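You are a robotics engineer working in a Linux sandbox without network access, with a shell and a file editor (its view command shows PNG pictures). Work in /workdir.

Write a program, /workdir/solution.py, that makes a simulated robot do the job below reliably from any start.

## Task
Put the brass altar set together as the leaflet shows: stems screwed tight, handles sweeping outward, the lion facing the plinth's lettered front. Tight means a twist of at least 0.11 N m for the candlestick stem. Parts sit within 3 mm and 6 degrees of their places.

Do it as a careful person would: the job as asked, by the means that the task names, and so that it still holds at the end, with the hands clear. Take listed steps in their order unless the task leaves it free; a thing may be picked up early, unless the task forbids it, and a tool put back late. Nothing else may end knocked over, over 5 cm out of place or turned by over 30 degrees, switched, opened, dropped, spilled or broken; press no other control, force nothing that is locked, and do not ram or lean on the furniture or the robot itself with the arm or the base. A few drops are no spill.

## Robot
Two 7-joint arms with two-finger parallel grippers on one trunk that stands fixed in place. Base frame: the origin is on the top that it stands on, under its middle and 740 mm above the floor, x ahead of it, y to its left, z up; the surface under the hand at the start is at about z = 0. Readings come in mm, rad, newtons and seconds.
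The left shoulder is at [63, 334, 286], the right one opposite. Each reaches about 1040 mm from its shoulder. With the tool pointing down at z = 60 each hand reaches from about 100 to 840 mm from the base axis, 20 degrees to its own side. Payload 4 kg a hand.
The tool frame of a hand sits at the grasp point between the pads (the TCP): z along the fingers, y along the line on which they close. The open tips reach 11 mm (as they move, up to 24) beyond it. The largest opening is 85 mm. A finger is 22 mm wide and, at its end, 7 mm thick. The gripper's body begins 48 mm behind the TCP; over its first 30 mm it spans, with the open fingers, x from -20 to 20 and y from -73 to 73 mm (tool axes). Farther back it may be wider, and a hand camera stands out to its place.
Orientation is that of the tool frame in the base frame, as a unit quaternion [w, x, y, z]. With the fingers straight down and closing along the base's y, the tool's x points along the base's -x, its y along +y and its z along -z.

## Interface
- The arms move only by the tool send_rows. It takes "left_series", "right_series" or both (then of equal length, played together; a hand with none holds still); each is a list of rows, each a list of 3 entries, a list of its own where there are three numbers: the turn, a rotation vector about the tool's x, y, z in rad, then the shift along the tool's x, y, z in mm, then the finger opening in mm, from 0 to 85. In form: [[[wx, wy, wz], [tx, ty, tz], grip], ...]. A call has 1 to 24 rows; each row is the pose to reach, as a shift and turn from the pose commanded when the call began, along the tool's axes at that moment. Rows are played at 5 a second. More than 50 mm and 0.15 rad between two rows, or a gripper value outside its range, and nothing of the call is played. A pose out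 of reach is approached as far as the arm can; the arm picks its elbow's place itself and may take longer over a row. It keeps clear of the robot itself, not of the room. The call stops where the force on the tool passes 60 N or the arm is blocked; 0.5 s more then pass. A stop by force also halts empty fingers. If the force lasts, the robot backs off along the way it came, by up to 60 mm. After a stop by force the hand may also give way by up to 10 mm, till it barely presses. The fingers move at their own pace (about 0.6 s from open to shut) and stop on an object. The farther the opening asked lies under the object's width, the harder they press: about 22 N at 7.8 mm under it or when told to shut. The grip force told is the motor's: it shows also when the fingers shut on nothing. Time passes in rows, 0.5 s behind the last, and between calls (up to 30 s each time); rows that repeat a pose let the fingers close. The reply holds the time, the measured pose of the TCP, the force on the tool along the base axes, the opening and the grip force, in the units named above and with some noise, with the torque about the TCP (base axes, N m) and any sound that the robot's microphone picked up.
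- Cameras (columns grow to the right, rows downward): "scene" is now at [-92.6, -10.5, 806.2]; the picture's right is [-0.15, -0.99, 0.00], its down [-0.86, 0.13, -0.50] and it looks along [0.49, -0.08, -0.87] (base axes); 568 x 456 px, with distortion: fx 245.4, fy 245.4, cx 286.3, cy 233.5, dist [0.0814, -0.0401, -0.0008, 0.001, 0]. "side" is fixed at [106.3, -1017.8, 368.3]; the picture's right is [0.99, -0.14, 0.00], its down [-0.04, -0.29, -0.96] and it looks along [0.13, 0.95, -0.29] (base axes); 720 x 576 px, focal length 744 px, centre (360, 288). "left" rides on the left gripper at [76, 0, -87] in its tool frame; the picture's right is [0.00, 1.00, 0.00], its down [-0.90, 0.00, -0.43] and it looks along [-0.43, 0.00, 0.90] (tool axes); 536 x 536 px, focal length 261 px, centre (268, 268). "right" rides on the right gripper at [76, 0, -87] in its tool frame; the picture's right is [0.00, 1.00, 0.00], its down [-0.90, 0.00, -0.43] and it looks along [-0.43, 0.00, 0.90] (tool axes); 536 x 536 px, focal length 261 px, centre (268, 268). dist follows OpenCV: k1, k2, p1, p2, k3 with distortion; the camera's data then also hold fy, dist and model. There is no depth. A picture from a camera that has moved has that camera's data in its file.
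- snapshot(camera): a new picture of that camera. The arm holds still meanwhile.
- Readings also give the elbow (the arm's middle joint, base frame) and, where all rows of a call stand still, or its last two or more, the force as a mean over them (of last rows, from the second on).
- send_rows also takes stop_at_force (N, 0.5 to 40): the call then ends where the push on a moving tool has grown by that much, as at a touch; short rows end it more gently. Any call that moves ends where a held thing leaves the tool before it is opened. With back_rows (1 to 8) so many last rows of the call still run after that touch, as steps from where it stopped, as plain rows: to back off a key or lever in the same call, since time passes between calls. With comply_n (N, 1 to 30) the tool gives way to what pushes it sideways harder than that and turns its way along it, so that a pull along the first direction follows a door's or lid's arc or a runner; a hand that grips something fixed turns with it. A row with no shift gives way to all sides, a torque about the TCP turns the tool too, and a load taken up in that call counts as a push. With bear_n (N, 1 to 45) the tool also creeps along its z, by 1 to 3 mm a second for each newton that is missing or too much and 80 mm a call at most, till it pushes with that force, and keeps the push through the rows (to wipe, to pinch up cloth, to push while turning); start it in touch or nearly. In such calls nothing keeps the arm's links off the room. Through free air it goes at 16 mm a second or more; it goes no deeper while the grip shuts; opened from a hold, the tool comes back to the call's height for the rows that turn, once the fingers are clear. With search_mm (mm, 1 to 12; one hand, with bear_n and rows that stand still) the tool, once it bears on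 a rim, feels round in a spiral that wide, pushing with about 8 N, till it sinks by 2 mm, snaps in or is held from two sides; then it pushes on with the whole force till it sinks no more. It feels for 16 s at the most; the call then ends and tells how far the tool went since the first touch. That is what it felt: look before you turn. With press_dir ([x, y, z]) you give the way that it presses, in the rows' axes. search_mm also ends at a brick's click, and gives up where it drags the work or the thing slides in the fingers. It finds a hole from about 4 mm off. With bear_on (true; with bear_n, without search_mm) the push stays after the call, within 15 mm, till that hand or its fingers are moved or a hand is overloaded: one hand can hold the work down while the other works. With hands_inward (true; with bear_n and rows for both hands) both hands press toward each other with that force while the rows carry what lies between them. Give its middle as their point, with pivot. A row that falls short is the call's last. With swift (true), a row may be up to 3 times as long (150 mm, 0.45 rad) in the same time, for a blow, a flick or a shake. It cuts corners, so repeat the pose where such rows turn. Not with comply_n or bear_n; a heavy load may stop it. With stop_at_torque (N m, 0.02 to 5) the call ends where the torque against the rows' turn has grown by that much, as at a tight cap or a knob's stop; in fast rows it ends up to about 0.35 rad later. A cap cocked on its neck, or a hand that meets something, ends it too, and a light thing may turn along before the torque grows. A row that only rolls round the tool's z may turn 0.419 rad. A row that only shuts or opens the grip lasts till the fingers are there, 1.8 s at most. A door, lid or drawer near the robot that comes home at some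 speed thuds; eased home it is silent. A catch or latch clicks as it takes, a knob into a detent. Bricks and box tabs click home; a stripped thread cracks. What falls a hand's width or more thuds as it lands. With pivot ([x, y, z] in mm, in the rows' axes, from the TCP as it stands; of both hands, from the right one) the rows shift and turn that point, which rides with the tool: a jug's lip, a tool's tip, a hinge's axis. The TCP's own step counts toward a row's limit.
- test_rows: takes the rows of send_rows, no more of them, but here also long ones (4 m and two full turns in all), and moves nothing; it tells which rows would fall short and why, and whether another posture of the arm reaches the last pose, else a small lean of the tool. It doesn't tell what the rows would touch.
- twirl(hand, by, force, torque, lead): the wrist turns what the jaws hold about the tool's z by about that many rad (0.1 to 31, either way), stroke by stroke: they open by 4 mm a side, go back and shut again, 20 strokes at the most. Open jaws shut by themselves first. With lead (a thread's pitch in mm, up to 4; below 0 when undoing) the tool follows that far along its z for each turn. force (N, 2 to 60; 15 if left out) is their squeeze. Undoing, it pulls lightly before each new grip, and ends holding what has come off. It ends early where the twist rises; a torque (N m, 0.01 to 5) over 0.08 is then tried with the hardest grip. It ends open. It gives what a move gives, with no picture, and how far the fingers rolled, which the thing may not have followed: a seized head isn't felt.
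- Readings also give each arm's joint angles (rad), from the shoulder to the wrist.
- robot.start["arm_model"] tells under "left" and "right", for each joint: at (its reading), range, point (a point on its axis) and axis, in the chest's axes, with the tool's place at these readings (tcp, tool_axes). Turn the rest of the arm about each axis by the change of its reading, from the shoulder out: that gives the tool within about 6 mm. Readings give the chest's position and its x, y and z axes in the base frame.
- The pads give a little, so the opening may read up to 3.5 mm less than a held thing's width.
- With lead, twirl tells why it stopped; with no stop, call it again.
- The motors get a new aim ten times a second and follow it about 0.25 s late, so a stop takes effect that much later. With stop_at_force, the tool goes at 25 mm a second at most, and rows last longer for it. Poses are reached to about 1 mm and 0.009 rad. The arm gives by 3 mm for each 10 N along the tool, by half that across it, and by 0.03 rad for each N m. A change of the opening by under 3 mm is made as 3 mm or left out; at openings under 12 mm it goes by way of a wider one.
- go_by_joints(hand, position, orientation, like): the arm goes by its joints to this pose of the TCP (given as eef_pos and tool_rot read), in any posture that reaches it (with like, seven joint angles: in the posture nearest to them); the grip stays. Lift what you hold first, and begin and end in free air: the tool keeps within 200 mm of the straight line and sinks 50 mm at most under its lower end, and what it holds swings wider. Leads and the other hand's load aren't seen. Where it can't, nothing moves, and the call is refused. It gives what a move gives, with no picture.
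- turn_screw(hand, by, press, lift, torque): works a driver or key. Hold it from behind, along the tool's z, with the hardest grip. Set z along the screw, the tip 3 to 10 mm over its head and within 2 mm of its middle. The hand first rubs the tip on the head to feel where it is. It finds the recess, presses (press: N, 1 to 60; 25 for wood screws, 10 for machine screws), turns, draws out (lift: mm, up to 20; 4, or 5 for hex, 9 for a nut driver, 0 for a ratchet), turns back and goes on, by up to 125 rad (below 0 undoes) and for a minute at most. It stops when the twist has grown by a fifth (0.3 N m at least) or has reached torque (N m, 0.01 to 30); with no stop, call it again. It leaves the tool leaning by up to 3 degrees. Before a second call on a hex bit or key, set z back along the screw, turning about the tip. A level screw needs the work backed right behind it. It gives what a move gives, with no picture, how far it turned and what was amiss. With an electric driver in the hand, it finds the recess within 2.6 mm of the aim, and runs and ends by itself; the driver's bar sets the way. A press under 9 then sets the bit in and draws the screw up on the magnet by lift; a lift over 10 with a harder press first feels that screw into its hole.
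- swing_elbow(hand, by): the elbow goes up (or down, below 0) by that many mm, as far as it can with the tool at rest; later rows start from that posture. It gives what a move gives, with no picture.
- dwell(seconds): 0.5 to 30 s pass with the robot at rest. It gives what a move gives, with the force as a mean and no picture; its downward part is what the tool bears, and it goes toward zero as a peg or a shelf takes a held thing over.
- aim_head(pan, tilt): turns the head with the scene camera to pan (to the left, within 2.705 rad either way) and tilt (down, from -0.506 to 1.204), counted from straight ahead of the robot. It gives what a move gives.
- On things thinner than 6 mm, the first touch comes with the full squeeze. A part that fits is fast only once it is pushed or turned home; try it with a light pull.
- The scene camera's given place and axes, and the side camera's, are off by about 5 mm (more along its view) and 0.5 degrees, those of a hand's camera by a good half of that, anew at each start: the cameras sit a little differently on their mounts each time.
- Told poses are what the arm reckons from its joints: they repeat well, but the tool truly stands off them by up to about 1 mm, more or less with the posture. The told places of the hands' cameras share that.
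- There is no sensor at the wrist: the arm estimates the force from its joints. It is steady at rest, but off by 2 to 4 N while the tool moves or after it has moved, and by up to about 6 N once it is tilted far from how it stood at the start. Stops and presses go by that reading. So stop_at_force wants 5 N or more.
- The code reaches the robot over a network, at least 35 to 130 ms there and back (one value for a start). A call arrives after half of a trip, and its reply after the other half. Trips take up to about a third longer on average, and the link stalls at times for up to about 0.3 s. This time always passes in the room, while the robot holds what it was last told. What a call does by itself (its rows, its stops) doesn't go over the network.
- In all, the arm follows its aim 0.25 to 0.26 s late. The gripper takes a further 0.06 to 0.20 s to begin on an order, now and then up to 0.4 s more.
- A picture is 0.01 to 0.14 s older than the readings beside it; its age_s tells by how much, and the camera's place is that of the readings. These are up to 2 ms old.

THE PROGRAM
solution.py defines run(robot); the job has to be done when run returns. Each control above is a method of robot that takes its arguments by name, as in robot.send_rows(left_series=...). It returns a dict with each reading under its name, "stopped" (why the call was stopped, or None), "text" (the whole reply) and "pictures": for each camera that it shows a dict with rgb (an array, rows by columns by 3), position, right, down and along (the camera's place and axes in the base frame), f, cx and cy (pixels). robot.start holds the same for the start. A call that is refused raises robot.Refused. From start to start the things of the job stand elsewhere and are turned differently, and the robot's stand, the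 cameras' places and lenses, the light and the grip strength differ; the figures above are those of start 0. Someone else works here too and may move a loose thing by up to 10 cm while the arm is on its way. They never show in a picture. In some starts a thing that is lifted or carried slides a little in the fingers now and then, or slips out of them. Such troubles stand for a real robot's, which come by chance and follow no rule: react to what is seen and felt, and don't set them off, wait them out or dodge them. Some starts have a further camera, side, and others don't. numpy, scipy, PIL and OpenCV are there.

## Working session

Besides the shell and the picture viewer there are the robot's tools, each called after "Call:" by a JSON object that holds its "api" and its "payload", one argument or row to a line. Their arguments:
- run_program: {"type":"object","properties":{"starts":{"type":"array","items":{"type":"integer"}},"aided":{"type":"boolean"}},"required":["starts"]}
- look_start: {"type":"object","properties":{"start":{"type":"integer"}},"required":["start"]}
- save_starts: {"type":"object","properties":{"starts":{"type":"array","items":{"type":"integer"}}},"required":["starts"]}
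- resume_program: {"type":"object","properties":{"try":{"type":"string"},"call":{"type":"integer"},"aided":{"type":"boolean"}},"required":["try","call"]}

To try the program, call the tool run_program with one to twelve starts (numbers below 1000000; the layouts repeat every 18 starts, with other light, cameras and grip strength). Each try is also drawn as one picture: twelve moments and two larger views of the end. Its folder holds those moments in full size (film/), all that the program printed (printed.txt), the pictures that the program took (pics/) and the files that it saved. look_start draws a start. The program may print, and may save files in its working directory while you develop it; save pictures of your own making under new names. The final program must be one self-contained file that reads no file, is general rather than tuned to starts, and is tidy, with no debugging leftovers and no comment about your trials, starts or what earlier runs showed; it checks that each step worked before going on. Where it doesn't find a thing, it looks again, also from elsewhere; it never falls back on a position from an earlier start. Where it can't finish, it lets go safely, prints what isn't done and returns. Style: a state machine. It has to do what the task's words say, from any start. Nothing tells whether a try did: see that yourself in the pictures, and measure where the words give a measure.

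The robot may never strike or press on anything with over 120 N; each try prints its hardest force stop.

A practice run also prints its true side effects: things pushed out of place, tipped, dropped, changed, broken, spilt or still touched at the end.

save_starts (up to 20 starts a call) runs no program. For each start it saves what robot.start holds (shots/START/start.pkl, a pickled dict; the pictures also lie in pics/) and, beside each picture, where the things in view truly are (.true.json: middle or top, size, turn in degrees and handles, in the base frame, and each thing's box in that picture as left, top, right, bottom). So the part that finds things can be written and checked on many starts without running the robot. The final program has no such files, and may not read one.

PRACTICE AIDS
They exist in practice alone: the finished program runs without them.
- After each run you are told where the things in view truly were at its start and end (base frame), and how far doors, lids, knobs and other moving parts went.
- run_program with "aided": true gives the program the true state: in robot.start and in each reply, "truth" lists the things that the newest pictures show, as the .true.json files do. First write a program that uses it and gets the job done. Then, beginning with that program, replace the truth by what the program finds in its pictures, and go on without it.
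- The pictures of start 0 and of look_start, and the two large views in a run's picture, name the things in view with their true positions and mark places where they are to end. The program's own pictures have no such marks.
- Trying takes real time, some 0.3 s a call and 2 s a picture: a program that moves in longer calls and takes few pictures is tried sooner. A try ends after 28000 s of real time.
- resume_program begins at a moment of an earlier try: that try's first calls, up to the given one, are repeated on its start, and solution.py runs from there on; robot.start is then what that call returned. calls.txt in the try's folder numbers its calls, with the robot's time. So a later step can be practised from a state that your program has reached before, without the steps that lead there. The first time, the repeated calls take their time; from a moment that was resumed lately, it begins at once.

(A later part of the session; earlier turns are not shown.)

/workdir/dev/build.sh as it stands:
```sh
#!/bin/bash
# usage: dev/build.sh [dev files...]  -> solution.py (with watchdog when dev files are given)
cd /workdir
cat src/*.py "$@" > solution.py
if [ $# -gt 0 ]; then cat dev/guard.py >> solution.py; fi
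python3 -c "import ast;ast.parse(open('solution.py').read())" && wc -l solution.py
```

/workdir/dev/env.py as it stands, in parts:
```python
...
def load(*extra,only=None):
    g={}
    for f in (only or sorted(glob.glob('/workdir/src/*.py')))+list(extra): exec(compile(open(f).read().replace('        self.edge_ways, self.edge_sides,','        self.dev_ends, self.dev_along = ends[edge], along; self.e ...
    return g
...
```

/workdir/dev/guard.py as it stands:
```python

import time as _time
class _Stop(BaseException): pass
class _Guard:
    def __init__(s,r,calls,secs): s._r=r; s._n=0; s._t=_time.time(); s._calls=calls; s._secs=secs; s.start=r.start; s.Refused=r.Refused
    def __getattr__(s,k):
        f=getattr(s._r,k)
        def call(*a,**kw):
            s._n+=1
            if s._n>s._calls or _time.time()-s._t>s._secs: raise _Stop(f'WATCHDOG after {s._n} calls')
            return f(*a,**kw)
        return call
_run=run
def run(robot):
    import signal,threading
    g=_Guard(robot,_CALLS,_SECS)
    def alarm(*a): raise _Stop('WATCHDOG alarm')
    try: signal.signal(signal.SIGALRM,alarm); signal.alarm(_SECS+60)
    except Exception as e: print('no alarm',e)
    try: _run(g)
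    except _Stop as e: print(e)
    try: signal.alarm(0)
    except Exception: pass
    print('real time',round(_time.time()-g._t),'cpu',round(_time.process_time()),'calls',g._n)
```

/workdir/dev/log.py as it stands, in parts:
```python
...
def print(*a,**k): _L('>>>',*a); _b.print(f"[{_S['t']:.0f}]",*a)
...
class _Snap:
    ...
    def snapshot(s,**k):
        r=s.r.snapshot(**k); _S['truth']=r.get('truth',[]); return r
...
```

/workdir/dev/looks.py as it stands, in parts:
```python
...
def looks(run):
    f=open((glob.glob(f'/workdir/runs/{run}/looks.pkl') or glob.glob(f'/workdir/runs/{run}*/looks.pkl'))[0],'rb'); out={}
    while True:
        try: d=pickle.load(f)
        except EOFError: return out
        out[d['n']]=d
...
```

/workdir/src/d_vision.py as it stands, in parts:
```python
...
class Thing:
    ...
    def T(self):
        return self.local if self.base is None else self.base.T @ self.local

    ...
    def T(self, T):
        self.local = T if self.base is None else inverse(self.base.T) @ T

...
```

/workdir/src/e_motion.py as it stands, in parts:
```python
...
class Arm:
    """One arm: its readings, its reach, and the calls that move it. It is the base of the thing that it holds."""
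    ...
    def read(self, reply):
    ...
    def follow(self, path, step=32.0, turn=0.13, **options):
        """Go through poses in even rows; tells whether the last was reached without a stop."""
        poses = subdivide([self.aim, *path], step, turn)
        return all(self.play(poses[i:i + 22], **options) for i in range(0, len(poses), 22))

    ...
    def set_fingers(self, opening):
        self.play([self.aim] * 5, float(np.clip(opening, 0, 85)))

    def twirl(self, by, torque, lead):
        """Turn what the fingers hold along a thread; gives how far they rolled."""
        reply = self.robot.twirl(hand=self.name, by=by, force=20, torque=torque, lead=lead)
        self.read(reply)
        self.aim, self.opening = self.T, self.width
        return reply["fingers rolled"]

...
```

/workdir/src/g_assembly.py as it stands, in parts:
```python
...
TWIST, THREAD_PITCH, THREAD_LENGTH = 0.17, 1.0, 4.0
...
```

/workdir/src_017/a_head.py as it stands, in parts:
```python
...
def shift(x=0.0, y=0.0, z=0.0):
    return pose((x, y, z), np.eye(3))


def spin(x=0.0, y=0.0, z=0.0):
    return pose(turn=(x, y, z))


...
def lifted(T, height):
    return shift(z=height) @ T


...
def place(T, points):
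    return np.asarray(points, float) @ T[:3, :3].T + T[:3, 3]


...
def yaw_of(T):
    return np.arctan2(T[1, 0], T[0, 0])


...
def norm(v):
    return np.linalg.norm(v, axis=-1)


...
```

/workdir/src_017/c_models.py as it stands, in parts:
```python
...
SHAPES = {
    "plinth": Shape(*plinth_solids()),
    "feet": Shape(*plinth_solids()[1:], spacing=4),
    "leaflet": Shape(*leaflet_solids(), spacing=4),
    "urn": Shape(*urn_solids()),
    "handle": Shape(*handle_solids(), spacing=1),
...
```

```bash
cd /workdir && cat > dev/track.py <<'EOF'
from dev.looks import *
# usage: run kind ; prints whenever a thing of that kind is truly somewhere new
L=looks(sys.argv[1]); seen=[]
for n in sorted(L):
    for t in L[n]['truth']:
        if NAMES.get(t['name']) in sys.argv[2:] and not any(k==t['name'] and norm(np.array(c)-t['centre'])<3 for k,c in seen):
            seen.append((t['name'],t['centre']))
            if not (L[n]['load'] is not None and L[n]['part'][0]==NAMES[t['name']] and norm(place(L[n]['part'][1],SHAPES[L[n]['part'][0]].middle)-t['centre'])<30): print(n,L[n]['state'],L[n]['arm'],L[n]['part'] and L[n]['part'][0],'|',t['name'],t['centre'],t['yaw'],t['tilt'])
EOF
python3 -m dev.track 018_start26 handle; echo; python3 -m dev.track 018_start28 handle
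```

```text
1 survey left None | urn handle [230.0, -451.0, 45.0] -55.0 0
1 survey left None | urn handle [267.0, -505.0, 45.0] -55.0 0
63 check right handle | urn handle [379.0, -49.0, 117.0] 90.0 0
71 check right handle | urn handle [380.0, -162.0, 117.0] -90.0 0
79 check left lid | urn handle [366.0, -146.0, 122.0] -103.0 38
106 check left stem | urn handle [194.0, -288.0, 6.0] -52.0 90
193 examine left None | urn handle [211.0, -271.0, 6.0] -150.0 90
201 examine left None | urn handle [211.0, -240.0, 6.0] -150.0 90
208 examine left None | urn handle [205.0, -240.0, 6.0] -133.0 90

1 survey left None | urn handle [219.0, -363.0, 45.0] -106.0 0
1 survey left None | urn handle [201.0, -426.0, 45.0] -106.0 0
29 check left handle | urn handle [359.0, -155.0, 117.0] -89.0 0
37 check left handle | urn handle [360.0, -44.0, 117.0] 90.0 0
61 check right stem | urn handle [459.0, -101.0, 16.0] 127.0 99
```

```bash
cd /workdir && sed -n 130,145p runs/018_start26/log.txt | cut -c1-150 | sed 's/stopped in row \([0-9]*\).*/row \1/'; python3 -m dev.looks 018_start26 77 78 79 80 -p 110 -b 380 -r
```

```text
   #76 load 0.71 w 16.6 moved [-0.67  0.32  1.18] [-0.1 -0.7 -0.2] | true[ 0.6 -0.1 -2.7] yaw -87.0 (-88) tilt 0 (1)
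== carry t=593 call=290 cpu=48
== align t=605 call=293 cpu=50
   #77 load 0.68 w 16.6 moved [ 0.6  -0.01  0.32] [-0.1 -0.8  0. ] | true[ 0.8  0.7 -3. ] yaw 91.0 (90) tilt 1 (1)
   #77 locate urn 0.80 moved [0.21 0.07 0.43] [0.2 0.2 0.2] | true[-0.3 -0.1 -1.3] yaw 91.0 (91) tilt 0 (0)
   #78 load 0.74 w 16.6 moved [0.37 0.03 0.24] [ 0.1 -0.4  0.1] | true[ 0.3  0.4 -3.2] yaw 91.0 (91) tilt 0 (0)
   #78 locate urn 0.80 moved [0.04 0.18 0.28] [-0.   0.1  0.1] | true[-0.4 -0.3 -1.6] yaw 91.0 (91) tilt 0 (0)
== insert t=608 call=297 cpu=52
   stop: row 9
   off home [-0.13  0.15 -0.5 ] [ 0.1  0.2 -0. ] F [ 0.1  2.7 -0.1] -> release
== release t=614 call=299 cpu=52
== check t=617 call=301 cpu=52
   #80 locate urn 0.56 moved [ 0.59  0.39 -0.74] [-0.1 -0.3 -0.4] | true[ 0.3  0.3 -0.9] yaw 90.0 (90) tilt 0 (0)
   #80 seated lid True home share 0.79 contrast 0.79
   holds lid True [ 0.48 -0.07  0.02] [ 0.  -0.   0.1]  | true[-0.1  0.5 -2.6] yaw 91.0 (90) tilt 0 (0)
== choose t=622 call=305 cpu=52
```

View /workdir/v/a.png

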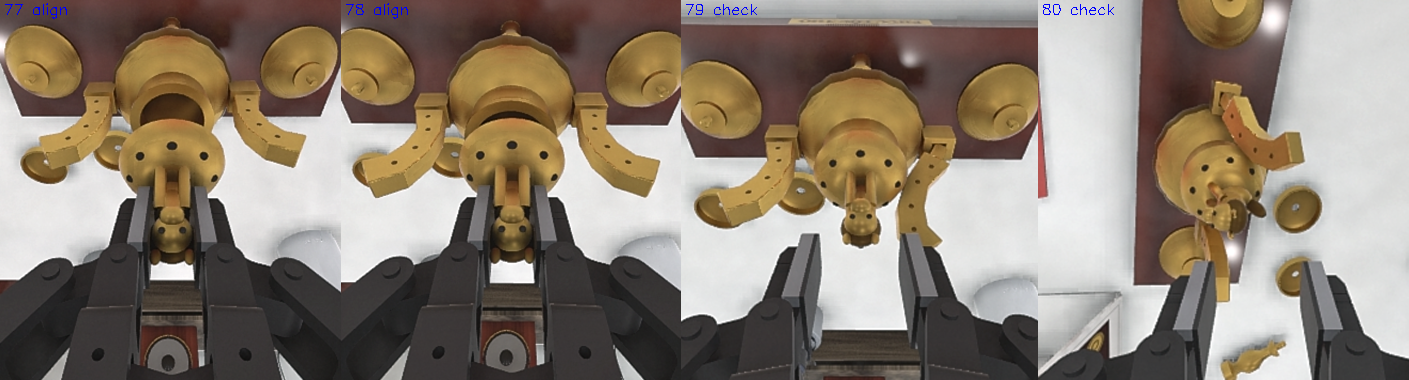

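```bash
cd /workdir && python3 - <<'EOF'
from dev.looks import *
for run,rng in (('018_start28',range(41,63)),('018_start26',range(76,81))):
    L=looks(run)
    for n in rng:
        d=L[n]; h=[(t['centre'],t['tilt']) for t in d['truth'] if t['name']=='urn handle']
        if h: print(n,d['state'],d['arm'],d['part'] and d['part'][0],d['tool'][:3,3].round(),h,[(t['centre'],t['yaw'],t['tilt']) for t in d['truth'] if t['name']=='brass urn'])
EOF
sed -n 81,89p runs/018_start28/log.txt | cut -c1-150 | sed 's/stopped in row \([0-9]*\).*/row \1/'; grep -c heard runs/018_start28/log.txt; grep -n -B2 heard runs/018_start28/log.txt | cut -c1-100 | head -8
```

```text
41 approach right lid [194. -84.  52.] [([360.0, -44.0, 117.0], 0), ([359.0, -155.0, 117.0], 0)] [([360.0, -99.0, 65.0], -90.0, 0)]
42 grasp right lid [195. -84.  77.] [([360.0, -44.0, 117.0], 0), ([359.0, -155.0, 117.0], 0)] [([360.0, -99.0, 65.0], -90.0, 0)]
43 align right lid [ 358. -100.  202.] [([360.0, -44.0, 117.0], 0), ([359.0, -155.0, 117.0], 0)] [([360.0, -99.0, 65.0], -90.0, 0)]
44 align right lid [358. -99. 181.] [([360.0, -44.0, 117.0], 0), ([359.0, -155.0, 117.0], 0)] [([360.0, -99.0, 65.0], -90.0, 0)]
45 check right lid [357. -99. 201.] [([360.0, -44.0, 117.0], 0), ([359.0, -155.0, 117.0], 0)] [([360.0, -99.0, 65.0], -90.0, 0)]
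46 check right lid [358. -99. 241.] [([360.0, -44.0, 117.0], 0), ([359.0, -155.0, 117.0], 0)] [([360.0, -99.0, 65.0], -90.0, 0)]
47 approach left stem [ 269. -281.   91.] [([360.0, -44.0, 117.0], 0), ([359.0, -155.0, 117.0], 0)] [([360.0, -99.0, 65.0], -90.0, 0)]
48 approach left stem [ 293. -313.   51.] [([360.0, -44.0, 117.0], 0), ([359.0, -155.0, 117.0], 0)] [([360.0, -99.0, 65.0], -90.0, 0)]
49 approach left stem [ 307. -331.   27.] [([360.0, -44.0, 117.0], 0), ([359.0, -155.0, 117.0], 0)] [([360.0, -99.0, 65.0], -90.0, 0)]
50 grasp left stem [ 307. -331.   53.] [([360.0, -44.0, 117.0], 0), ([359.0, -155.0, 117.0], 0)] [([360.0, -99.0, 65.0], -90.0, 0)]
51 set_down left stem [ 379. -353.   82.] [([360.0, -44.0, 117.0], 0), ([359.0, -155.0, 117.0], 0)] [([360.0, -99.0, 65.0], -90.0, 0)]
52 examine right None [ 390. -295.  181.] [([360.0, -44.0, 117.0], 0), ([359.0, -155.0, 117.0], 0)] [([360.0, -99.0, 65.0], -90.0, 0)]
53 examine right None [ 390. -426.  181.] [([360.0, -44.0, 117.0], 0), ([359.0, -155.0, 117.0], 0)] [([360.0, -99.0, 65.0], -90.0, 0)]
54 examine right None [ 334. -393.  181.] [([360.0, -44.0, 117.0], 0), ([359.0, -155.0, 117.0], 0)] [([360.0, -99.0, 65.0], -90.0, 0)]
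55 approach right stem [ 391. -361.  178.] [([360.0, -44.0, 117.0], 0), ([359.0, -155.0, 117.0], 0)] [([360.0, -99.0, 65.0], -90.0, 0)]
56 approach right stem [ 392. -360.  122.] [([360.0, -44.0, 117.0], 0), ([359.0, -155.0, 117.0], 0)] [([360.0, -99.0, 65.0], -90.0, 0)]
57 approach right stem [ 392. -360.   87.] [([360.0, -44.0, 117.0], 0), ([359.0, -155.0, 117.0], 0)] [([360.0, -99.0, 65.0], -90.0, 0)]
58 grasp right stem [ 392. -360.  113.] [([360.0, -44.0, 117.0], 0), ([359.0, -155.0, 117.0], 0)] [([360.0, -99.0, 65.0], -90.0, 0)]
59 align right stem [ 359. -210.  181.] [([360.0, -44.0, 117.0], 0), ([359.0, -155.0, 117.0], 0)] [([360.0, -99.0, 65.0], -90.0, 0)]
60 align right stem [ 360. -209.  162.] [([360.0, -44.0, 117.0], 0), ([359.0, -155.0, 117.0], 0)] [([360.0, -99.0, 65.0], -90.0, 0)]
61 check right stem [ 359. -210.  178.] [([360.0, -44.0, 117.0], 0), ([459.0, -101.0, 16.0], 99)] [([360.0, -100.0, 65.0], -90.0, 0)]
62 check right stem [ 359. -210.  218.] [([360.0, -44.0, 117.0], 0), ([459.0, -101.0, 16.0], 99)] [([360.0, -100.0, 65.0], -90.0, 0)]
76 grasp left lid [ 484. -224.   78.] [([380.0, -162.0, 117.0], 0), ([379.0, -50.0, 117.0], 0)] [([379.0, -106.0, 65.0], 91.0, 0)]
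77 align left lid [ 379. -105.  199.] [([380.0, -162.0, 117.0], 0), ([379.0, -50.0, 117.0], 0)] [([379.0, -106.0, 65.0], 91.0, 0)]
78 align left lid [ 380. -106.  178.] [([380.0, -162.0, 117.0], 0), ([379.0, -50.0, 117.0], 0)] [([379.0, -106.0, 65.0], 91.0, 0)]
79 check left lid [ 391. -105.  199.] [([366.0, -146.0, 122.0], 38), ([379.0, -49.0, 117.0], 0)] [([380.0, -105.0, 65.0], 90.0, 0)]
80 check left lid [ 391. -105.  239.] [([366.0, -146.0, 122.0], 38), ([379.0, -49.0, 117.0], 0)] [([380.0, -105.0, 65.0], 90.0, 0)]
== insert t=322 call=161 cpu=28
   stop: row 9
   off home [ 0.64  0.44 -0.03] [0.  0.1 0.1] F [-0.4  0.9  0.4] -> release
== release t=326 call=163 cpu=28
== check t=330 call=165 cpu=28
   #46 locate urn 0.78 moved [ 0.04 -0.53 -0.34] [-0.1 -0.1 -0. ] | true[ 0.7  0.6 -0.7] yaw -90.0 (-90) tilt 0 (0)
   #46 seated lid True home share 0.78 contrast 0.80
   holds lid True [ 0.22  0.42 -0.02] [ 0.  -0.1 -0. ]  | true[ 0.5 -0.  -2.3] yaw -90.0 (-90) tilt 0 (0)
== choose t=334 call=169 cpu=29
2
119-   off home [ 0.26 -0.89  3.2 ] [-0.1 -0.2 -0.2] F [1.  2.5 2.8] -> screw
120-== screw t=469 call=231 cpu=38
121:    heard thud
--
252-== carry t=1123 call=450 cpu=76
253-   stop: stopped in row 11 (left hand): the held thing left the tool; the commanded pose is now 
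254:    heard thud
```

```bash
cd /workdir
ls runs/018_start26; sed -n 294,304p runs/018_start26/calls.txt | cut -c1-260; echo; sed -n 229,236p runs/018_start28/calls.txt | cut -c1-200
```

```text
calls.txt
film
film.png
log.txt
looks.pkl
pics
printed.txt
solution.py
294 605.9 s send_rows
295 606.0 s snapshot
296 608.4 s send_rows
297 608.5 s snapshot
298 611.0 s send_rows
299 613.6 s send_rows
300 615.5 s send_rows
301 617.4 s send_rows
302 617.5 s snapshot
303 617.7 s test_rows
304 621.6 s send_rows

229 465.0 s snapshot
230 466.7 s send_rows
231 468.8 s send_rows
232 533.9 s twirl
233 584.2 s twirl
234 585.9 s send_rows
235 587.7 s send_rows
236 587.8 s snapshot
```

```bash
cd /workdir && cat > dev/probe.py <<'EOF'
_CALLS,_SECS=200,900
def run(robot):
    import pickle
    robot.start['arm_model']=robot.start.get('arm_model') or pickle.load(open('/workdir/shots/8/start.pkl','rb'))['arm_model']
    arm=Arm(robot,'left'); arm.opening=0.0
    def tell(w):
        r=robot.snapshot(camera='left')
        print(w,arm.T[:3,3].round(1),arm.width,arm.force,bool(arm.stopped),[(t['centre'],t['tilt']) for t in r['truth'] if t['name'] in('urn handle','lion lid')])
    tell('start')
    arm.follow([lifted(arm.aim,-9)],step=4,stop_at_force=8); tell('-9')
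    for i in range(7):
        ok=arm.follow([lifted(arm.aim,-2)],step=1.5,stop_at_force=6); tell('down')
        if not ok: break
    arm.set_fingers(32.7); tell('open')
    for i in range(4): arm.follow([arm.aim@shift(z=-10)],step=8); tell('back')
EOF
bash dev/build.sh dev/probe.py
```

```text
1836 solution.py
```

Call:
{"api": "resume_program", "payload": {
  "try": "018_start26",
  "call": 297,
  "aided": true
}}

```text
start 26: the program ran to its end; ended at 626 s after 27 calls; force stops 0; side effects: none; picture: runs/019_start26/film.png
truly, at the start (base frame, mm): altar plinth middle [379.0, -105.0, 31.0], turned 90.0 degrees; brass urn middle [153.0, -125.0, 51.0], turned -10.0 degrees; urn handle middle [230.0, -451.0, 45.0], turned -55.0 degrees; urn handle middle [267.0, -505.0, 45.0], turned -55.0 degrees; lion lid middle [485.0, -224.0, 32.0], turned -88.0 degrees; drip pan middle [268.0, -43.0, 7.0], turned 77.0 degrees; candle socket middle [310.0, 350.0, 16.0], turned 172.0 degrees; drip pan middle [245.0, 47.0, 7.0], turned 161.0 degrees; candle socket middle [336.0, 261.0, 16.0], turned -151.0 degrees; candlestick stem middle [277.0, 175.0, 14.0], turned -149.0 degrees; candlestick stem middle [366.0, -404.0, 14.0], turned 178.0 degrees; gift box leaflet middle [551.0, -480.0, 133.0], turned 90.0 degrees; altar set leaflet middle [538.0, 279.0, 133.0], turned -89.0 degrees; red gift box left lid wing middle [595.0, -195.0, 2.0], turned to 0.0 degrees (shut 90.0, open 0.0); red gift box right lid wing middle [595.0, -6.0, 2.0], turned to 0.0 degrees (shut 90.0, open 0.0); red gift box lid flap middle [530.0, -100.0, 2.0], turned to -0.0 degrees (shut 90.0, open 0.0)
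truly, at the end (base frame, mm): altar plinth middle [379.0, -105.0, 31.0], turned 90.0 degrees; brass urn middle [380.0, -106.0, 65.0], turned 91.0 degrees; urn handle middle [381.0, -162.0, 117.0], turned -89.0 degrees; urn handle middle [379.0, -50.0, 117.0], turned 93.0 degrees; lion lid middle [380.0, -106.0, 140.0], turned 91.0 degrees; drip pan middle [268.0, -43.0, 7.0], turned 77.0 degrees; candle socket middle [310.0, 350.0, 16.0], turned 172.0 degrees; drip pan middle [245.0, 47.0, 7.0], turned 161.0 degrees; candle socket middle [336.0, 261.0, 16.0], turned -151.0 degrees; candlestick stem middle [277.0, 175.0, 14.0], turned -149.0 degrees; candlestick stem middle [366.0, -404.0, 14.0], turned 178.0 degrees; red gift box lid flap middle [530.0, -100.0, 2.0], turned to -0.0 degrees (shut 90.0, open 0.0); red gift box lid middle [597.0, -100.0, 2.0], turned to -0.0 degrees (shut 90.0, open 0.0); red gift box left lid wing middle [595.0, -195.0, 2.0], turned to 0.0 degrees (shut 90.0, open 0.0); red gift box right lid wing middle [595.0, -6.0, 2.0], turned to 0.0 degrees (shut 90.0, open 0.0); red gift box back wall middle [669.0, -100.0, 2.0], turned to -0.0 degrees (shut 90.0, open 0.0)
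truly, parts that move: red gift box left lid wing turns from 90 (shut) to 0 (open) degrees: 0 at the start, 0 to 0 on the way, 0 at the end; red gift box right lid wing turns from 90 (shut) to 0 (open) degrees: 0 at the start, 0 to 0 on the way, 0 at the end; red gift box lid flap turns from 90 (shut) to 0 (open) degrees: -0 at the start, -0 to -0 on the way, -0 at the end; red gift box right back ear turns from 90 (shut) to 0 (open) degrees: 0 at the start, 0 to 0 on the way, 0 at the end; red gift box lid turns from 90 (shut) to 0 (open) degrees: -0 at the start, -0 to -0 on the way, -0 at the end; red gift box back wall turns from 90 (shut) to 0 (open) degrees: -0 at the start, -0 to -0 on the way, -0 at the end; red gift box left back ear turns from 90 (shut) to 0 (open) degrees: 0 at the start, 0 to 0 on the way, 0 at the end
start [ 379.9 -106.4  178.4] 16.6 [-0.1  2.3  0.6] False [([380.0, -162.0, 117.0], 0), ([379.0, -50.0, 117.0], 0), ([380.0, -106.0, 157.0], 0)]
-9 [ 379.9 -106.3  169.7] 16.6 [-1.7  2.6  0.2] False [([380.0, -162.0, 117.0], 0), ([379.0, -50.0, 117.0], 0), ([380.0, -106.0, 149.0], 0)]
down [ 380.  -106.2  168. ] 16.6 [-1.3  1.8  0.2] False [([380.0, -162.0, 117.0], 0), ([379.0, -50.0, 117.0], 0), ([380.0, -106.0, 147.0], 0)]
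down [ 379.8 -106.2  166.1] 16.6 [-1.4  2.   0.1] False [([380.0, -162.0, 117.0], 0), ([379.0, -50.0, 117.0], 0), ([380.0, -106.0, 145.0], 0)]
down [ 379.5 -106.2  164. ] 16.6 [-0.2  2.   0.5] False [([380.0, -162.0, 117.0], 0), ([379.0, -50.0, 117.0], 0), ([380.0, -106.0, 143.0], 0)]
down [ 379.6 -106.2  161.8] 16.6 [0.1 1.6 0.9] False [([380.0, -162.0, 117.0], 0), ([379.0, -50.0, 117.0], 0), ([380.0, -106.0, 141.0], 0)]
down [ 379.7 -106.2  160.5] 16.6 [-0.2  2.3  3.1] False [([380.0, -162.0, 117.0], 0), ([379.0, -50.0, 117.0], 0), ([380.0, -106.0, 140.0], 0)]
down [ 379.6 -106.2  160.4] 16.6 [-1.2  3.2  7.2] False [([380.0, -162.0, 117.0], 0), ([379.0, -50.0, 117.0], 0), ([380.0, -106.0, 140.0], 0)]
down [ 379.6 -106.3  160.4] 16.6 [-2.5  3.9  8.9] False [([381.0, -164.0, 117.0], 4), ([379.0, -50.0, 117.0], 1), ([380.0, -106.0, 140.0], 0)]
open [ 379.7 -106.5  160.2] 32.6 [0.1 2.3 2.4] False [([381.0, -162.0, 117.0], 0), ([379.0, -50.0, 117.0], 0), ([380.0, -106.0, 140.0], 0)]
back [ 381.8 -106.1  166.1] 32.6 [ 0.5 -0.1  0.9] False [([381.0, -162.0, 117.0], 0), ([379.0, -50.0, 117.0], 0), ([380.0, -106.0, 140.0], 0)]
back [ 384.6 -106.2  175.7] 32.6 [0.  2.7 0. ] False [([381.0, -162.0, 117.0], 0), ([379.0, -50.0, 117.0], 0), ([380.0, -106.0, 140.0], 0)]
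back [ 387.3 -106.   185. ] 32.6 [0.9 2.9 0. ] False [([381.0, -162.0, 117.0], 0), ([379.0, -50.0, 117.0], 0), ([380.0, -106.0, 140.0], 0)]
back [ 390.4 -105.3  194.9] 32.6 [1.  2.8 1.4] False [([381.0, -162.0, 117.0], 0), ([379.0, -50.0, 117.0], 0), ([380.0, -106.0, 140.0], 0)]
real time 29 cpu 1 calls 27
```

```bash
cd /workdir
cat > dev/probe.py <<'EOF'
_CALLS,_SECS=200,900
def run(robot):
    arm=Arm(robot,'right'); arm.opening=0.0
    def tell(w):
        r=robot.snapshot(camera='right')
        print(w,arm.T[:3,3].round(1),'yaw %.0f'%np.degrees(yaw_of(arm.T)),arm.width,arm.force,[(*t['centre'],t['yaw'],t['tilt']) for t in r['truth'] if t['name'] in('urn handle','altar plinth')].__repr__().replace('.0',''))
    tell('start')
    for i in range(9):
        r=robot.twirl(hand='right',by=3,force=20,torque=TWIST,lead=1.0); arm.read(r); tell('%.0f'%r['time'])
        if i==0: print(r['text'][-420:])
        if arm.stopped and 'rose' in arm.stopped: break
EOF
bash dev/build.sh dev/probe.py
```

```text
1832 solution.py
```

Call:
{"api": "resume_program", "payload": {
  "try": "018_start28",
  "call": 231,
  "aided": true
}}

```text
start 28: the program ran to its end; ended at 652 s after 19 calls; force stops 0; side effects: none; picture: runs/020_start28/film.png
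truly, at the start (base frame, mm): altar plinth middle [360.0, -100.0, 31.0], turned -90.0 degrees; brass urn middle [375.0, -563.0, 51.0], turned -3.0 degrees; urn handle middle [219.0, -363.0, 45.0], turned -106.0 degrees; urn handle middle [201.0, -426.0, 45.0], turned -106.0 degrees; lion lid middle [196.0, -82.0, 32.0], turned -21.0 degrees; drip pan middle [320.0, 112.0, 7.0], turned -37.0 degrees; candle socket middle [462.0, -70.0, 16.0], turned -174.0 degrees; drip pan middle [288.0, 366.0, 7.0], turned -157.0 degrees; candle socket middle [156.0, 264.0, 16.0], turned -115.0 degrees; candlestick stem middle [198.0, 52.0, 14.0], turned -124.0 degrees; candlestick stem middle [311.0, -336.0, 14.0], turned 128.0 degrees; gift box leaflet middle [551.0, -480.0, 133.0], turned 90.0 degrees; altar set leaflet middle [519.0, 284.0, 133.0], turned -90.0 degrees; red gift box right lid wing middle [595.0, -6.0, 2.0], turned to 0.0 degrees (shut 90.0, open 0.0); red gift box right back ear middle [670.0, 7.0, 2.0], turned to 0.0 degrees (shut 90.0, open 0.0); red gift box lid flap middle [530.0, -100.0, 2.0], turned to -0.0 degrees (shut 90.0, open 0.0)
truly, at the end (base frame, mm): altar plinth middle [360.0, -100.0, 31.0], turned -90.0 degrees; brass urn middle [361.0, -101.0, 65.0], turned -90.0 degrees; urn handle middle [176.0, -64.0, 6.0], turned 115.0 degrees; urn handle middle [361.0, -157.0, 117.0], turned -90.0 degrees; lion lid middle [361.0, -101.0, 140.0], turned -84.0 degrees; drip pan middle [320.0, 112.0, 7.0], turned -37.0 degrees; candle socket middle [462.0, -70.0, 16.0], turned -174.0 degrees; drip pan middle [288.0, 366.0, 7.0], turned -157.0 degrees; candle socket middle [156.0, 264.0, 16.0], turned -115.0 degrees; candlestick stem middle [198.0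, 52.0, 14.0], turned -124.0 degrees; candlestick stem middle [360.0, -210.0, 97.0], turned -144.0 degrees; red gift box lid flap middle [530.0, -100.0, 2.0], turned to -0.0 degrees (shut 90.0, open 0.0); handle stand middle [210.0, -395.0, 10.0], turned -106.0 degrees; red gift box left lid wing middle [595.0, -195.0, 2.0], turned to 0.0 degrees (shut 90.0, open 0.0); red gift box lid middle [597.0, -100.0, 2.0], turned to -0.0 degrees (shut 90.0, open 0.0); red gift box left back ear middle [670.0, -207.0, 2.0], turned to 0.0 degrees (shut 90.0, open 0.0)
truly, parts that move: red gift box right lid wing turns from 90 (shut) to 0 (open) degrees: 0 at the start, 0 to 0 on the way, 0 at the end; red gift box right back ear turns from 90 (shut) to 0 (open) degrees: 0 at the start, 0 to 0 on the way, 0 at the end; red gift box lid flap turns from 90 (shut) to 0 (open) degrees: -0 at the start, -0 to -0 on the way, -0 at the end; red gift box lid turns from 90 (shut) to 0 (open) degrees: -0 at the start, -0 to -0 on the way, -0 at the end; red gift box left lid wing turns from 90 (shut) to 0 (open) degrees: 0 at the start, 0 to 0 on the way, 0 at the end; red gift box back wall turns from 90 (shut) to 0 (open) degrees: -0 at the start, -0 to -0 on the way, -0 at the end; red gift box left back ear turns from 90 (shut) to 0 (open) degrees: 0 at the start, 0 to 0 on the way, 0 at the end
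start [ 359.8 -209.8  143.9] yaw 30 21.7 [1.  2.5 2.8] [(360, -100, 31, -90, 0), (360, -44, 117, 90, 0), (360, -155, 117, -89, 0)]
478 [ 360.2 -209.5  143. ] yaw -142 32.5 [1.3 1.5 1.6] [(360, -100, 31, -90, 0), (360, -44, 117, 90, 0), (360, -155, 117, -89, 0)]
]
right_force: [1.3, 1.5, 1.6]
right_mean force: [1.26, 1.58, 1.58]
right_torque: [-0.19, 0.17, 0.08]
right_gripper_width: 32.5
right_grip_force: 0.1
right_joint angles: [0.726, 0.291, 0.433, 2.155, -0.187, 0.728, -2.649]
right_elbow: [156.1, -252.3, 687.9]
chest position: [0.0, -0.1, 285.8]
chest axes: [[1.0, 0.0, 0.0], [0.0, 1.0, 0.0], [0.0, 0.0, 1.0]]
head pan, tilt: [0.002, 0.998]
fingers rolled: 3.002
strokes: 2
495 [ 360.  -210.   142.2] yaw 166 32.5 [-0.9  2.7  2.3] [(360, -100, 31, -90, 0), (360, -44, 117, 90, 0), (360, -155, 117, -89, 0)]
519 [ 359.9 -209.9  141.4] yaw 174 32.5 [ 0.3  1.6 -0.6] [(360, -100, 31, -90, 0), (360, -44, 117, 90, 0), (360, -155, 117, -89, 0)]
543 [ 359.8 -209.9  140.4] yaw -178 32.5 [0.1 0.9 1.3] [(360, -100, 31, -90, 0), (360, -44, 117, 90, 0), (360, -155, 117, -89, 0)]
566 [ 359.5 -209.9  140.2] yaw -170 32.5 [-1.4  0.2  1.5] [(360, -100, 31, -90, 0), (176, -64, 6, 115, 90), (361, -157, 117, -90, 0)]
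590 [ 359.6 -209.9  139.9] yaw -162 32.5 [ 1.9  1.8 -0.1] [(360, -100, 31, -90, 0), (176, -64, 6, 115, 90), (361, -157, 117, -90, 0)]
607 [ 359.1 -209.7  139.4] yaw 146 32.5 [0.8 0.6 1.8] [(360, -100, 31, -90, 0), (176, -64, 6, 115, 90), (361, -157, 117, -90, 0)]
631 [ 359.2 -209.6  138.3] yaw 154 32.5 [-1.1  2.1  0.5] [(360, -100, 31, -90, 0), (176, -64, 6, 115, 90), (361, -157, 117, -90, 0)]
652 [ 359.4 -208.8  138.5] yaw -87 32.5 [-1.1  2.6  1.3] [(360, -100, 31, -90, 0), (176, -64, 6, 115, 90), (361, -157, 117, -90, 0)]
real time 285 cpu 1 calls 19
```

```bash
cd /workdir
python3 - <<'EOF'
from dev.looks import *
for run in ['018_start%d'%s for s in (21,22,23,26,28,29,30,31)]+['016_start%d'%s for s in (1,9,15)]:
    L=looks(run); last={}; out=[]
    for n in sorted(L):
        d=L[n]; ev=[]
        for t in d['truth']:
            k=NAMES.get(t['name']); z=t['centre'][2]
            if (k,z) in (('lid',140),('handle',117),('urn',65),('plinth',31)):
                key=k if k!='handle' else 'h%d'%(t['yaw']%360>180 if abs(abs(t['yaw'])-90)<45 else abs(t['yaw'])>90)
                if key in last and abs(t['yaw']-last[key])%360>=1: ev.append('%s%+d'%(key[:2],(t['yaw']-last[key]+180)%360-180))
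                last[key]=t['yaw']
        if ev: out.append(f"{d['state'][:2]}.{d['part'][0][:3] if d['part'] else ''}:"+''.join(ev))
    print(run,' '.join(out)[:420])
EOF
```

```text
018_start21 ch.ste:h1-1 ch.ste:h1+1
018_start22 
018_start23 
018_start26 ch.lid:ur-1h0+2 ch.ste:h0-2li-4
018_start28 ch.ste:li-5
018_start29 ch.ste:pl-1ur+1h1+3
018_start30 ch.ste:pl+1ur+1h1+1 ch.ste:ur-1h1-1
018_start31 ch.ste:h1+1
016_start1 ch.han:ur-1
016_start9 
016_start15 al.han:h0-1
```

```bash
cd /workdir && cat > dev/probe.py <<'EOF'
_CALLS,_SECS=400,1800
def run(robot):
    arm=Arm(robot,'right'); arm.opening=0.0
    def tell(w):
        r=robot.snapshot(camera='right'); tr=r['truth']+robot.snapshot(camera='scene')['truth']; d={}
        for t in tr:
            if t['name'] in('urn handle','lion lid','brass urn'): d[t['name'][-4:]+str(t['centre'][1]>-100)[:t['name']=='urn handle']]='%d,%d y%d t%d'%(*t['centre'][:2],t['yaw'],t['tilt'])
        print(w,'z%.1f'%arm.T[2,3],arm.force,'|'.join(d[k] for k in sorted(d)))
    def dwell(s): arm.read(robot.dwell(seconds=s))
    tell('start')
    dwell(30); dwell(30); tell('held 60s')
    for i in range(12): arm.set_fingers(31); arm.set_fingers(0)
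    tell('12 grips')
    arm.set_fingers(31); arm.follow([arm.aim@spin(z=-arm.joints[6]*arm.signs[6]-2)],turn=0.4); arm.set_fingers(0); print(arm.joints)
    for i in range(3):
        arm.follow([arm.aim@shift(z=0.3)@spin(z=2),arm.aim@shift(z=0.64)@spin(z=4)],turn=0.4); arm.set_fingers(31)
        arm.follow([arm.aim@spin(z=-2),arm.aim@spin(z=-4)],turn=0.4); arm.set_fingers(0)
        tell('stroke')
    for i in range(3):
        A=arm.aim
        for j in range(2):
            arm.follow([A@shift(z=0.3)@spin(z=2),A@shift(z=0.64)@spin(z=4)],turn=0.4); arm.follow([A@shift(z=0.3)@spin(z=2),A],turn=0.4)
        tell('to and fro')
    r=robot.twirl(hand='right',by=25,force=8,torque=TWIST,lead=1.0); arm.read(r); tell('twirl8 %s %s'%(r['fingers rolled'],r['strokes'])); print(arm.stopped)
EOF
bash dev/build.sh dev/probe.py
```

```text
1845 solution.py
```

Call:
{"api": "resume_program", "payload": {
  "try": "018_start28",
  "call": 231,
  "aided": true
}}

```text
start 28: the program ran to its end; ended at 725 s after 74 calls; force stops 0; side effects: none; picture: runs/021_start28/film.png
truly, at the start (base frame, mm): altar plinth middle [360.0, -100.0, 31.0], turned -90.0 degrees; brass urn middle [375.0, -563.0, 51.0], turned -3.0 degrees; urn handle middle [219.0, -363.0, 45.0], turned -106.0 degrees; urn handle middle [201.0, -426.0, 45.0], turned -106.0 degrees; lion lid middle [196.0, -82.0, 32.0], turned -21.0 degrees; drip pan middle [320.0, 112.0, 7.0], turned -37.0 degrees; candle socket middle [462.0, -70.0, 16.0], turned -174.0 degrees; drip pan middle [288.0, 366.0, 7.0], turned -157.0 degrees; candle socket middle [156.0, 264.0, 16.0], turned -115.0 degrees; candlestick stem middle [198.0, 52.0, 14.0], turned -124.0 degrees; candlestick stem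 middle [311.0, -336.0, 14.0], turned 128.0 degrees; gift box leaflet middle [551.0, -480.0, 133.0], turned 90.0 degrees; altar set leaflet middle [519.0, 284.0, 133.0], turned -90.0 degrees; red gift box right lid wing middle [595.0, -6.0, 2.0], turned to 0.0 degrees (shut 90.0, open 0.0); red gift box right back ear middle [670.0, 7.0, 2.0], turned to 0.0 degrees (shut 90.0, open 0.0); red gift box lid flap middle [530.0, -100.0, 2.0], turned to -0.0 degrees (shut 90.0, open 0.0)
truly, at the end (base frame, mm): altar plinth middle [359.0, -100.0, 31.0], turned -90.0 degrees; brass urn middle [358.0, -100.0, 65.0], turned -90.0 degrees; urn handle middle [359.0, -44.0, 117.0], turned 91.0 degrees; urn handle middle [358.0, -156.0, 117.0], turned -90.0 degrees; lion lid middle [358.0, -100.0, 140.0], turned -91.0 degrees; drip pan middle [320.0, 112.0, 7.0], turned -37.0 degrees; candle socket middle [462.0, -70.0, 16.0], turned -174.0 degrees; drip pan middle [288.0, 366.0, 7.0], turned -157.0 degrees; candle socket middle [156.0, 264.0, 16.0], turned -115.0 degrees; candlestick stem middle [198.0, 52.0, 14.0], turned -124.0 degrees; candlestick stem middle [358.0, -210.0, 97.0], turned -146.0 degrees; red gift box lid flap middle [530.0, -100.0, 2.0], turned to -0.0 degrees (shut 90.0, open 0.0); handle stand middle [210.0, -395.0, 10.0], turned -106.0 degrees; red gift box left lid wing middle [595.0, -195.0, 2.0], turned to 0.0 degrees (shut 90.0, open 0.0); red gift box lid middle [597.0, -100.0, 2.0], turned to -0.0 degrees (shut 90.0, open 0.0); red gift box left back ear middle [670.0, -207.0, 2.0], turned to 0.0 degrees (shut 90.0, open 0.0)
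truly, parts that move: red gift box right lid wing turns from 90 (shut) to 0 (open) degrees: 0 at the start, 0 to 0 on the way, 0 at the end; red gift box right back ear turns from 90 (shut) to 0 (open) degrees: 0 at the start, 0 to 0 on the way, 0 at the end; red gift box lid flap turns from 90 (shut) to 0 (open) degrees: -0 at the start, -0 to -0 on the way, -0 at the end; red gift box left lid wing turns from 90 (shut) to 0 (open) degrees: 0 at the start, 0 to 0 on the way, 0 at the end; red gift box lid turns from 90 (shut) to 0 (open) degrees: -0 at the start, -0 to -0 on the way, -0 at the end; red gift box left back ear turns from 90 (shut) to 0 (open) degrees: 0 at the start, 0 to 0 on the way, 0 at the end
start z143.9 [1.  2.5 2.8] 360,-99 y-90 t0|360,-99 y-90 t0|360,-155 y-89 t0|360,-44 y90 t0
held 60s z143.9 [1.3 0.5 2.5] 360,-98 y-90 t0|360,-99 y-90 t0|360,-155 y-89 t0|360,-43 y90 t0
12 grips z144.0 [1.3 2.9 2.5] 360,-98 y-90 t0|360,-99 y-90 t0|360,-155 y-89 t0|360,-43 y90 t0
[-0.543  0.766 -1.431  2.122  0.885  1.08   1.183]
stroke z143.3 [ 1.6 -1.3  1.8] 359,-98 y-90 t0|359,-99 y-90 t0|359,-155 y-90 t0|359,-43 y90 t0
stroke z142.9 [ 1.4 -1.5  0.3] 359,-99 y-91 t0|359,-99 y-90 t0|359,-155 y-87 t0|359,-43 y91 t0
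stroke z141.6 [0.  2.  1.3] 359,-99 y-91 t0|359,-99 y-90 t0|359,-155 y-87 t0|359,-43 y91 t0
to and fro z141.6 [-4.1  2.2 -0.3] 359,-99 y-91 t0|359,-99 y-90 t0|359,-155 y-91 t0|359,-43 y90 t0
to and fro z141.4 [-3.6 -1.1  0.6] 358,-99 y-91 t0|359,-99 y-90 t0|358,-155 y-91 t0|359,-43 y90 t0
to and fro z141.4 [-2.7 -1.5  0.8] 358,-100 y-91 t0|358,-100 y-90 t0|358,-156 y-90 t0|359,-44 y91 t0
twirl8 13.125 8 z137.6 [-0.1  1.6  3.5] 358,-100 y-91 t0|358,-100 y-90 t0|358,-156 y-90 t0|359,-44 y91 t0
the twist at the wrist rose to the torque asked for
real time 418 cpu 1 calls 74
```

```bash
cd /workdir
cat > dev/probe.py <<'EOF'
_CALLS,_SECS=600,3000
def run(robot):
    arm=Arm(robot,'right'); arm.opening=0.0; out=[]
    def tell():
        r=robot.snapshot(camera='scene'); tr=r['truth']+robot.snapshot(camera='right')['truth']; d={}
        for t in tr:
            if t['name'] in('urn handle','lion lid'): d[t['name'][-4:]+str(t['centre'][1]>-100)[:t['name']=='urn handle']]='%d'%t['yaw']+'!'*(t['tilt']>1)
        out.append('/'.join(d[k] for k in sorted(d))+'@%.0f'%r['time'])
    def own(by):
        for i in range(2):
            s=np.sign(by); arm.set_fingers(29); roll=arm.joints[6]*arm.signs[6]; back=-2.6*s-roll
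            arm.follow([arm.aim@spin(z=back/2),arm.aim@spin(z=back)],turn=0.4); arm.set_fingers(0)
            arm.follow([arm.aim@shift(z=by/4/6.283)@spin(z=by/4),arm.aim@shift(z=by/2/6.283)@spin(z=by/2)],turn=0.4)
    def tw(force):
        def f(by):
            arm.read(robot.twirl(hand='right',by=by,force=force,torque=TWIST,lead=np.sign(by)*1.0)); arm.aim=arm.T
        return f
    own(10); tell(); print(out,arm.T[2,3])
    for name,f in (('own',own),('T6',tw(6)),('own',own),('T20',tw(20))):
        out.clear()
        for by in (10,-10,10,-10): f(by); tell()
        print(name,*out,'z%.1f'%arm.T[2,3],arm.stopped)
EOF
bash dev/build.sh dev/probe.py
```

```text
1843 solution.py
```

Call:
{"api": "resume_program", "payload": {
  "try": "018_start28",
  "call": 231,
  "aided": true
}}

```text
start 28: the program crashed; ended at 492 s after 10 calls; force stops 0; side effects: br stem1 is still touched; picture: runs/022_start28/film.png
truly, at the start (base frame, mm): altar plinth middle [360.0, -100.0, 31.0], turned -90.0 degrees; brass urn middle [375.0, -563.0, 51.0], turned -3.0 degrees; urn handle middle [219.0, -363.0, 45.0], turned -106.0 degrees; urn handle middle [201.0, -426.0, 45.0], turned -106.0 degrees; lion lid middle [196.0, -82.0, 32.0], turned -21.0 degrees; drip pan middle [320.0, 112.0, 7.0], turned -37.0 degrees; candle socket middle [462.0, -70.0, 16.0], turned -174.0 degrees; drip pan middle [288.0, 366.0, 7.0], turned -157.0 degrees; candle socket middle [156.0, 264.0, 16.0], turned -115.0 degrees; candlestick stem middle [198.0, 52.0, 14.0], turned -124.0 degrees; candlestick stem middle [311.0, -336.0, 14.0], turned 128.0 degrees; gift box leaflet middle [551.0, -480.0, 133.0], turned 90.0 degrees; altar set leaflet middle [519.0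, 284.0, 133.0], turned -90.0 degrees; red gift box right lid wing middle [595.0, -6.0, 2.0], turned to 0.0 degrees (shut 90.0, open 0.0); red gift box right back ear middle [670.0, 7.0, 2.0], turned to 0.0 degrees (shut 90.0, open 0.0); red gift box lid flap middle [530.0, -100.0, 2.0], turned to -0.0 degrees (shut 90.0, open 0.0)
truly, at the end (base frame, mm): altar plinth middle [360.0, -100.0, 31.0], turned -90.0 degrees; brass urn middle [359.0, -99.0, 65.0], turned -90.0 degrees; urn handle middle [360.0, -44.0, 117.0], turned 90.0 degrees; urn handle middle [359.0, -155.0, 117.0], turned -89.0 degrees; lion lid middle [360.0, -99.0, 140.0], turned -90.0 degrees; drip pan middle [320.0, 112.0, 7.0], turned -37.0 degrees; candle socket middle [462.0, -70.0, 16.0], turned -174.0 degrees; drip pan middle [288.0, 366.0, 7.0], turned -157.0 degrees; candle socket middle [156.0, 264.0, 16.0], turned -115.0 degrees; candlestick stem middle [198.0, 52.0, 14.0], turned -124.0 degrees; candlestick stem middle [360.0, -210.0, 100.0], turned -3.0 degrees; red gift box lid flap middle [530.0, -100.0, 2.0], turned to -0.0 degrees (shut 90.0, open 0.0); handle stand middle [210.0, -395.0, 10.0], turned -106.0 degrees; red gift box left lid wing middle [595.0, -195.0, 2.0], turned to 0.0 degrees (shut 90.0, open 0.0); red gift box lid middle [597.0, -100.0, 2.0], turned to -0.0 degrees (shut 90.0, open 0.0); red gift box left back ear middle [670.0, -207.0, 2.0], turned to 0.0 degrees (shut 90.0, open 0.0)
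truly, parts that move: red gift box right lid wing turns from 90 (shut) to 0 (open) degrees: 0 at the start, 0 to 0 on the way, 0 at the end; red gift box right back ear turns from 90 (shut) to 0 (open) degrees: 0 at the start, 0 to 0 on the way, 0 at the end; red gift box lid flap turns from 90 (shut) to 0 (open) degrees: -0 at the start, -0 to -0 on the way, -0 at the end; red gift box left lid wing turns from 90 (shut) to 0 (open) degrees: 0 at the start, 0 to 0 on the way, 0 at the end; red gift box lid turns from 90 (shut) to 0 (open) degrees: -0 at the start, -0 to -0 on the way, -0 at the end; red gift box left back ear turns from 90 (shut) to 0 (open) degrees: 0 at the start, 0 to 0 on the way, 0 at the end
Traceback (most recent call last):
  File "solution.py", line 1839, in run
    try: _run(g)
         ~~~~^^^
  File "solution.py", line 1815, in run
    own(10); tell(); print(out,arm.T[2,3])
             ~~~~^^
  File "solution.py", line 1805, in tell
    out.append('/'.join(d[k] for k in sorted(d))+'@%.0f'%r['time'])
                                                         ~^^^^^^^^
KeyError: 'time'
```

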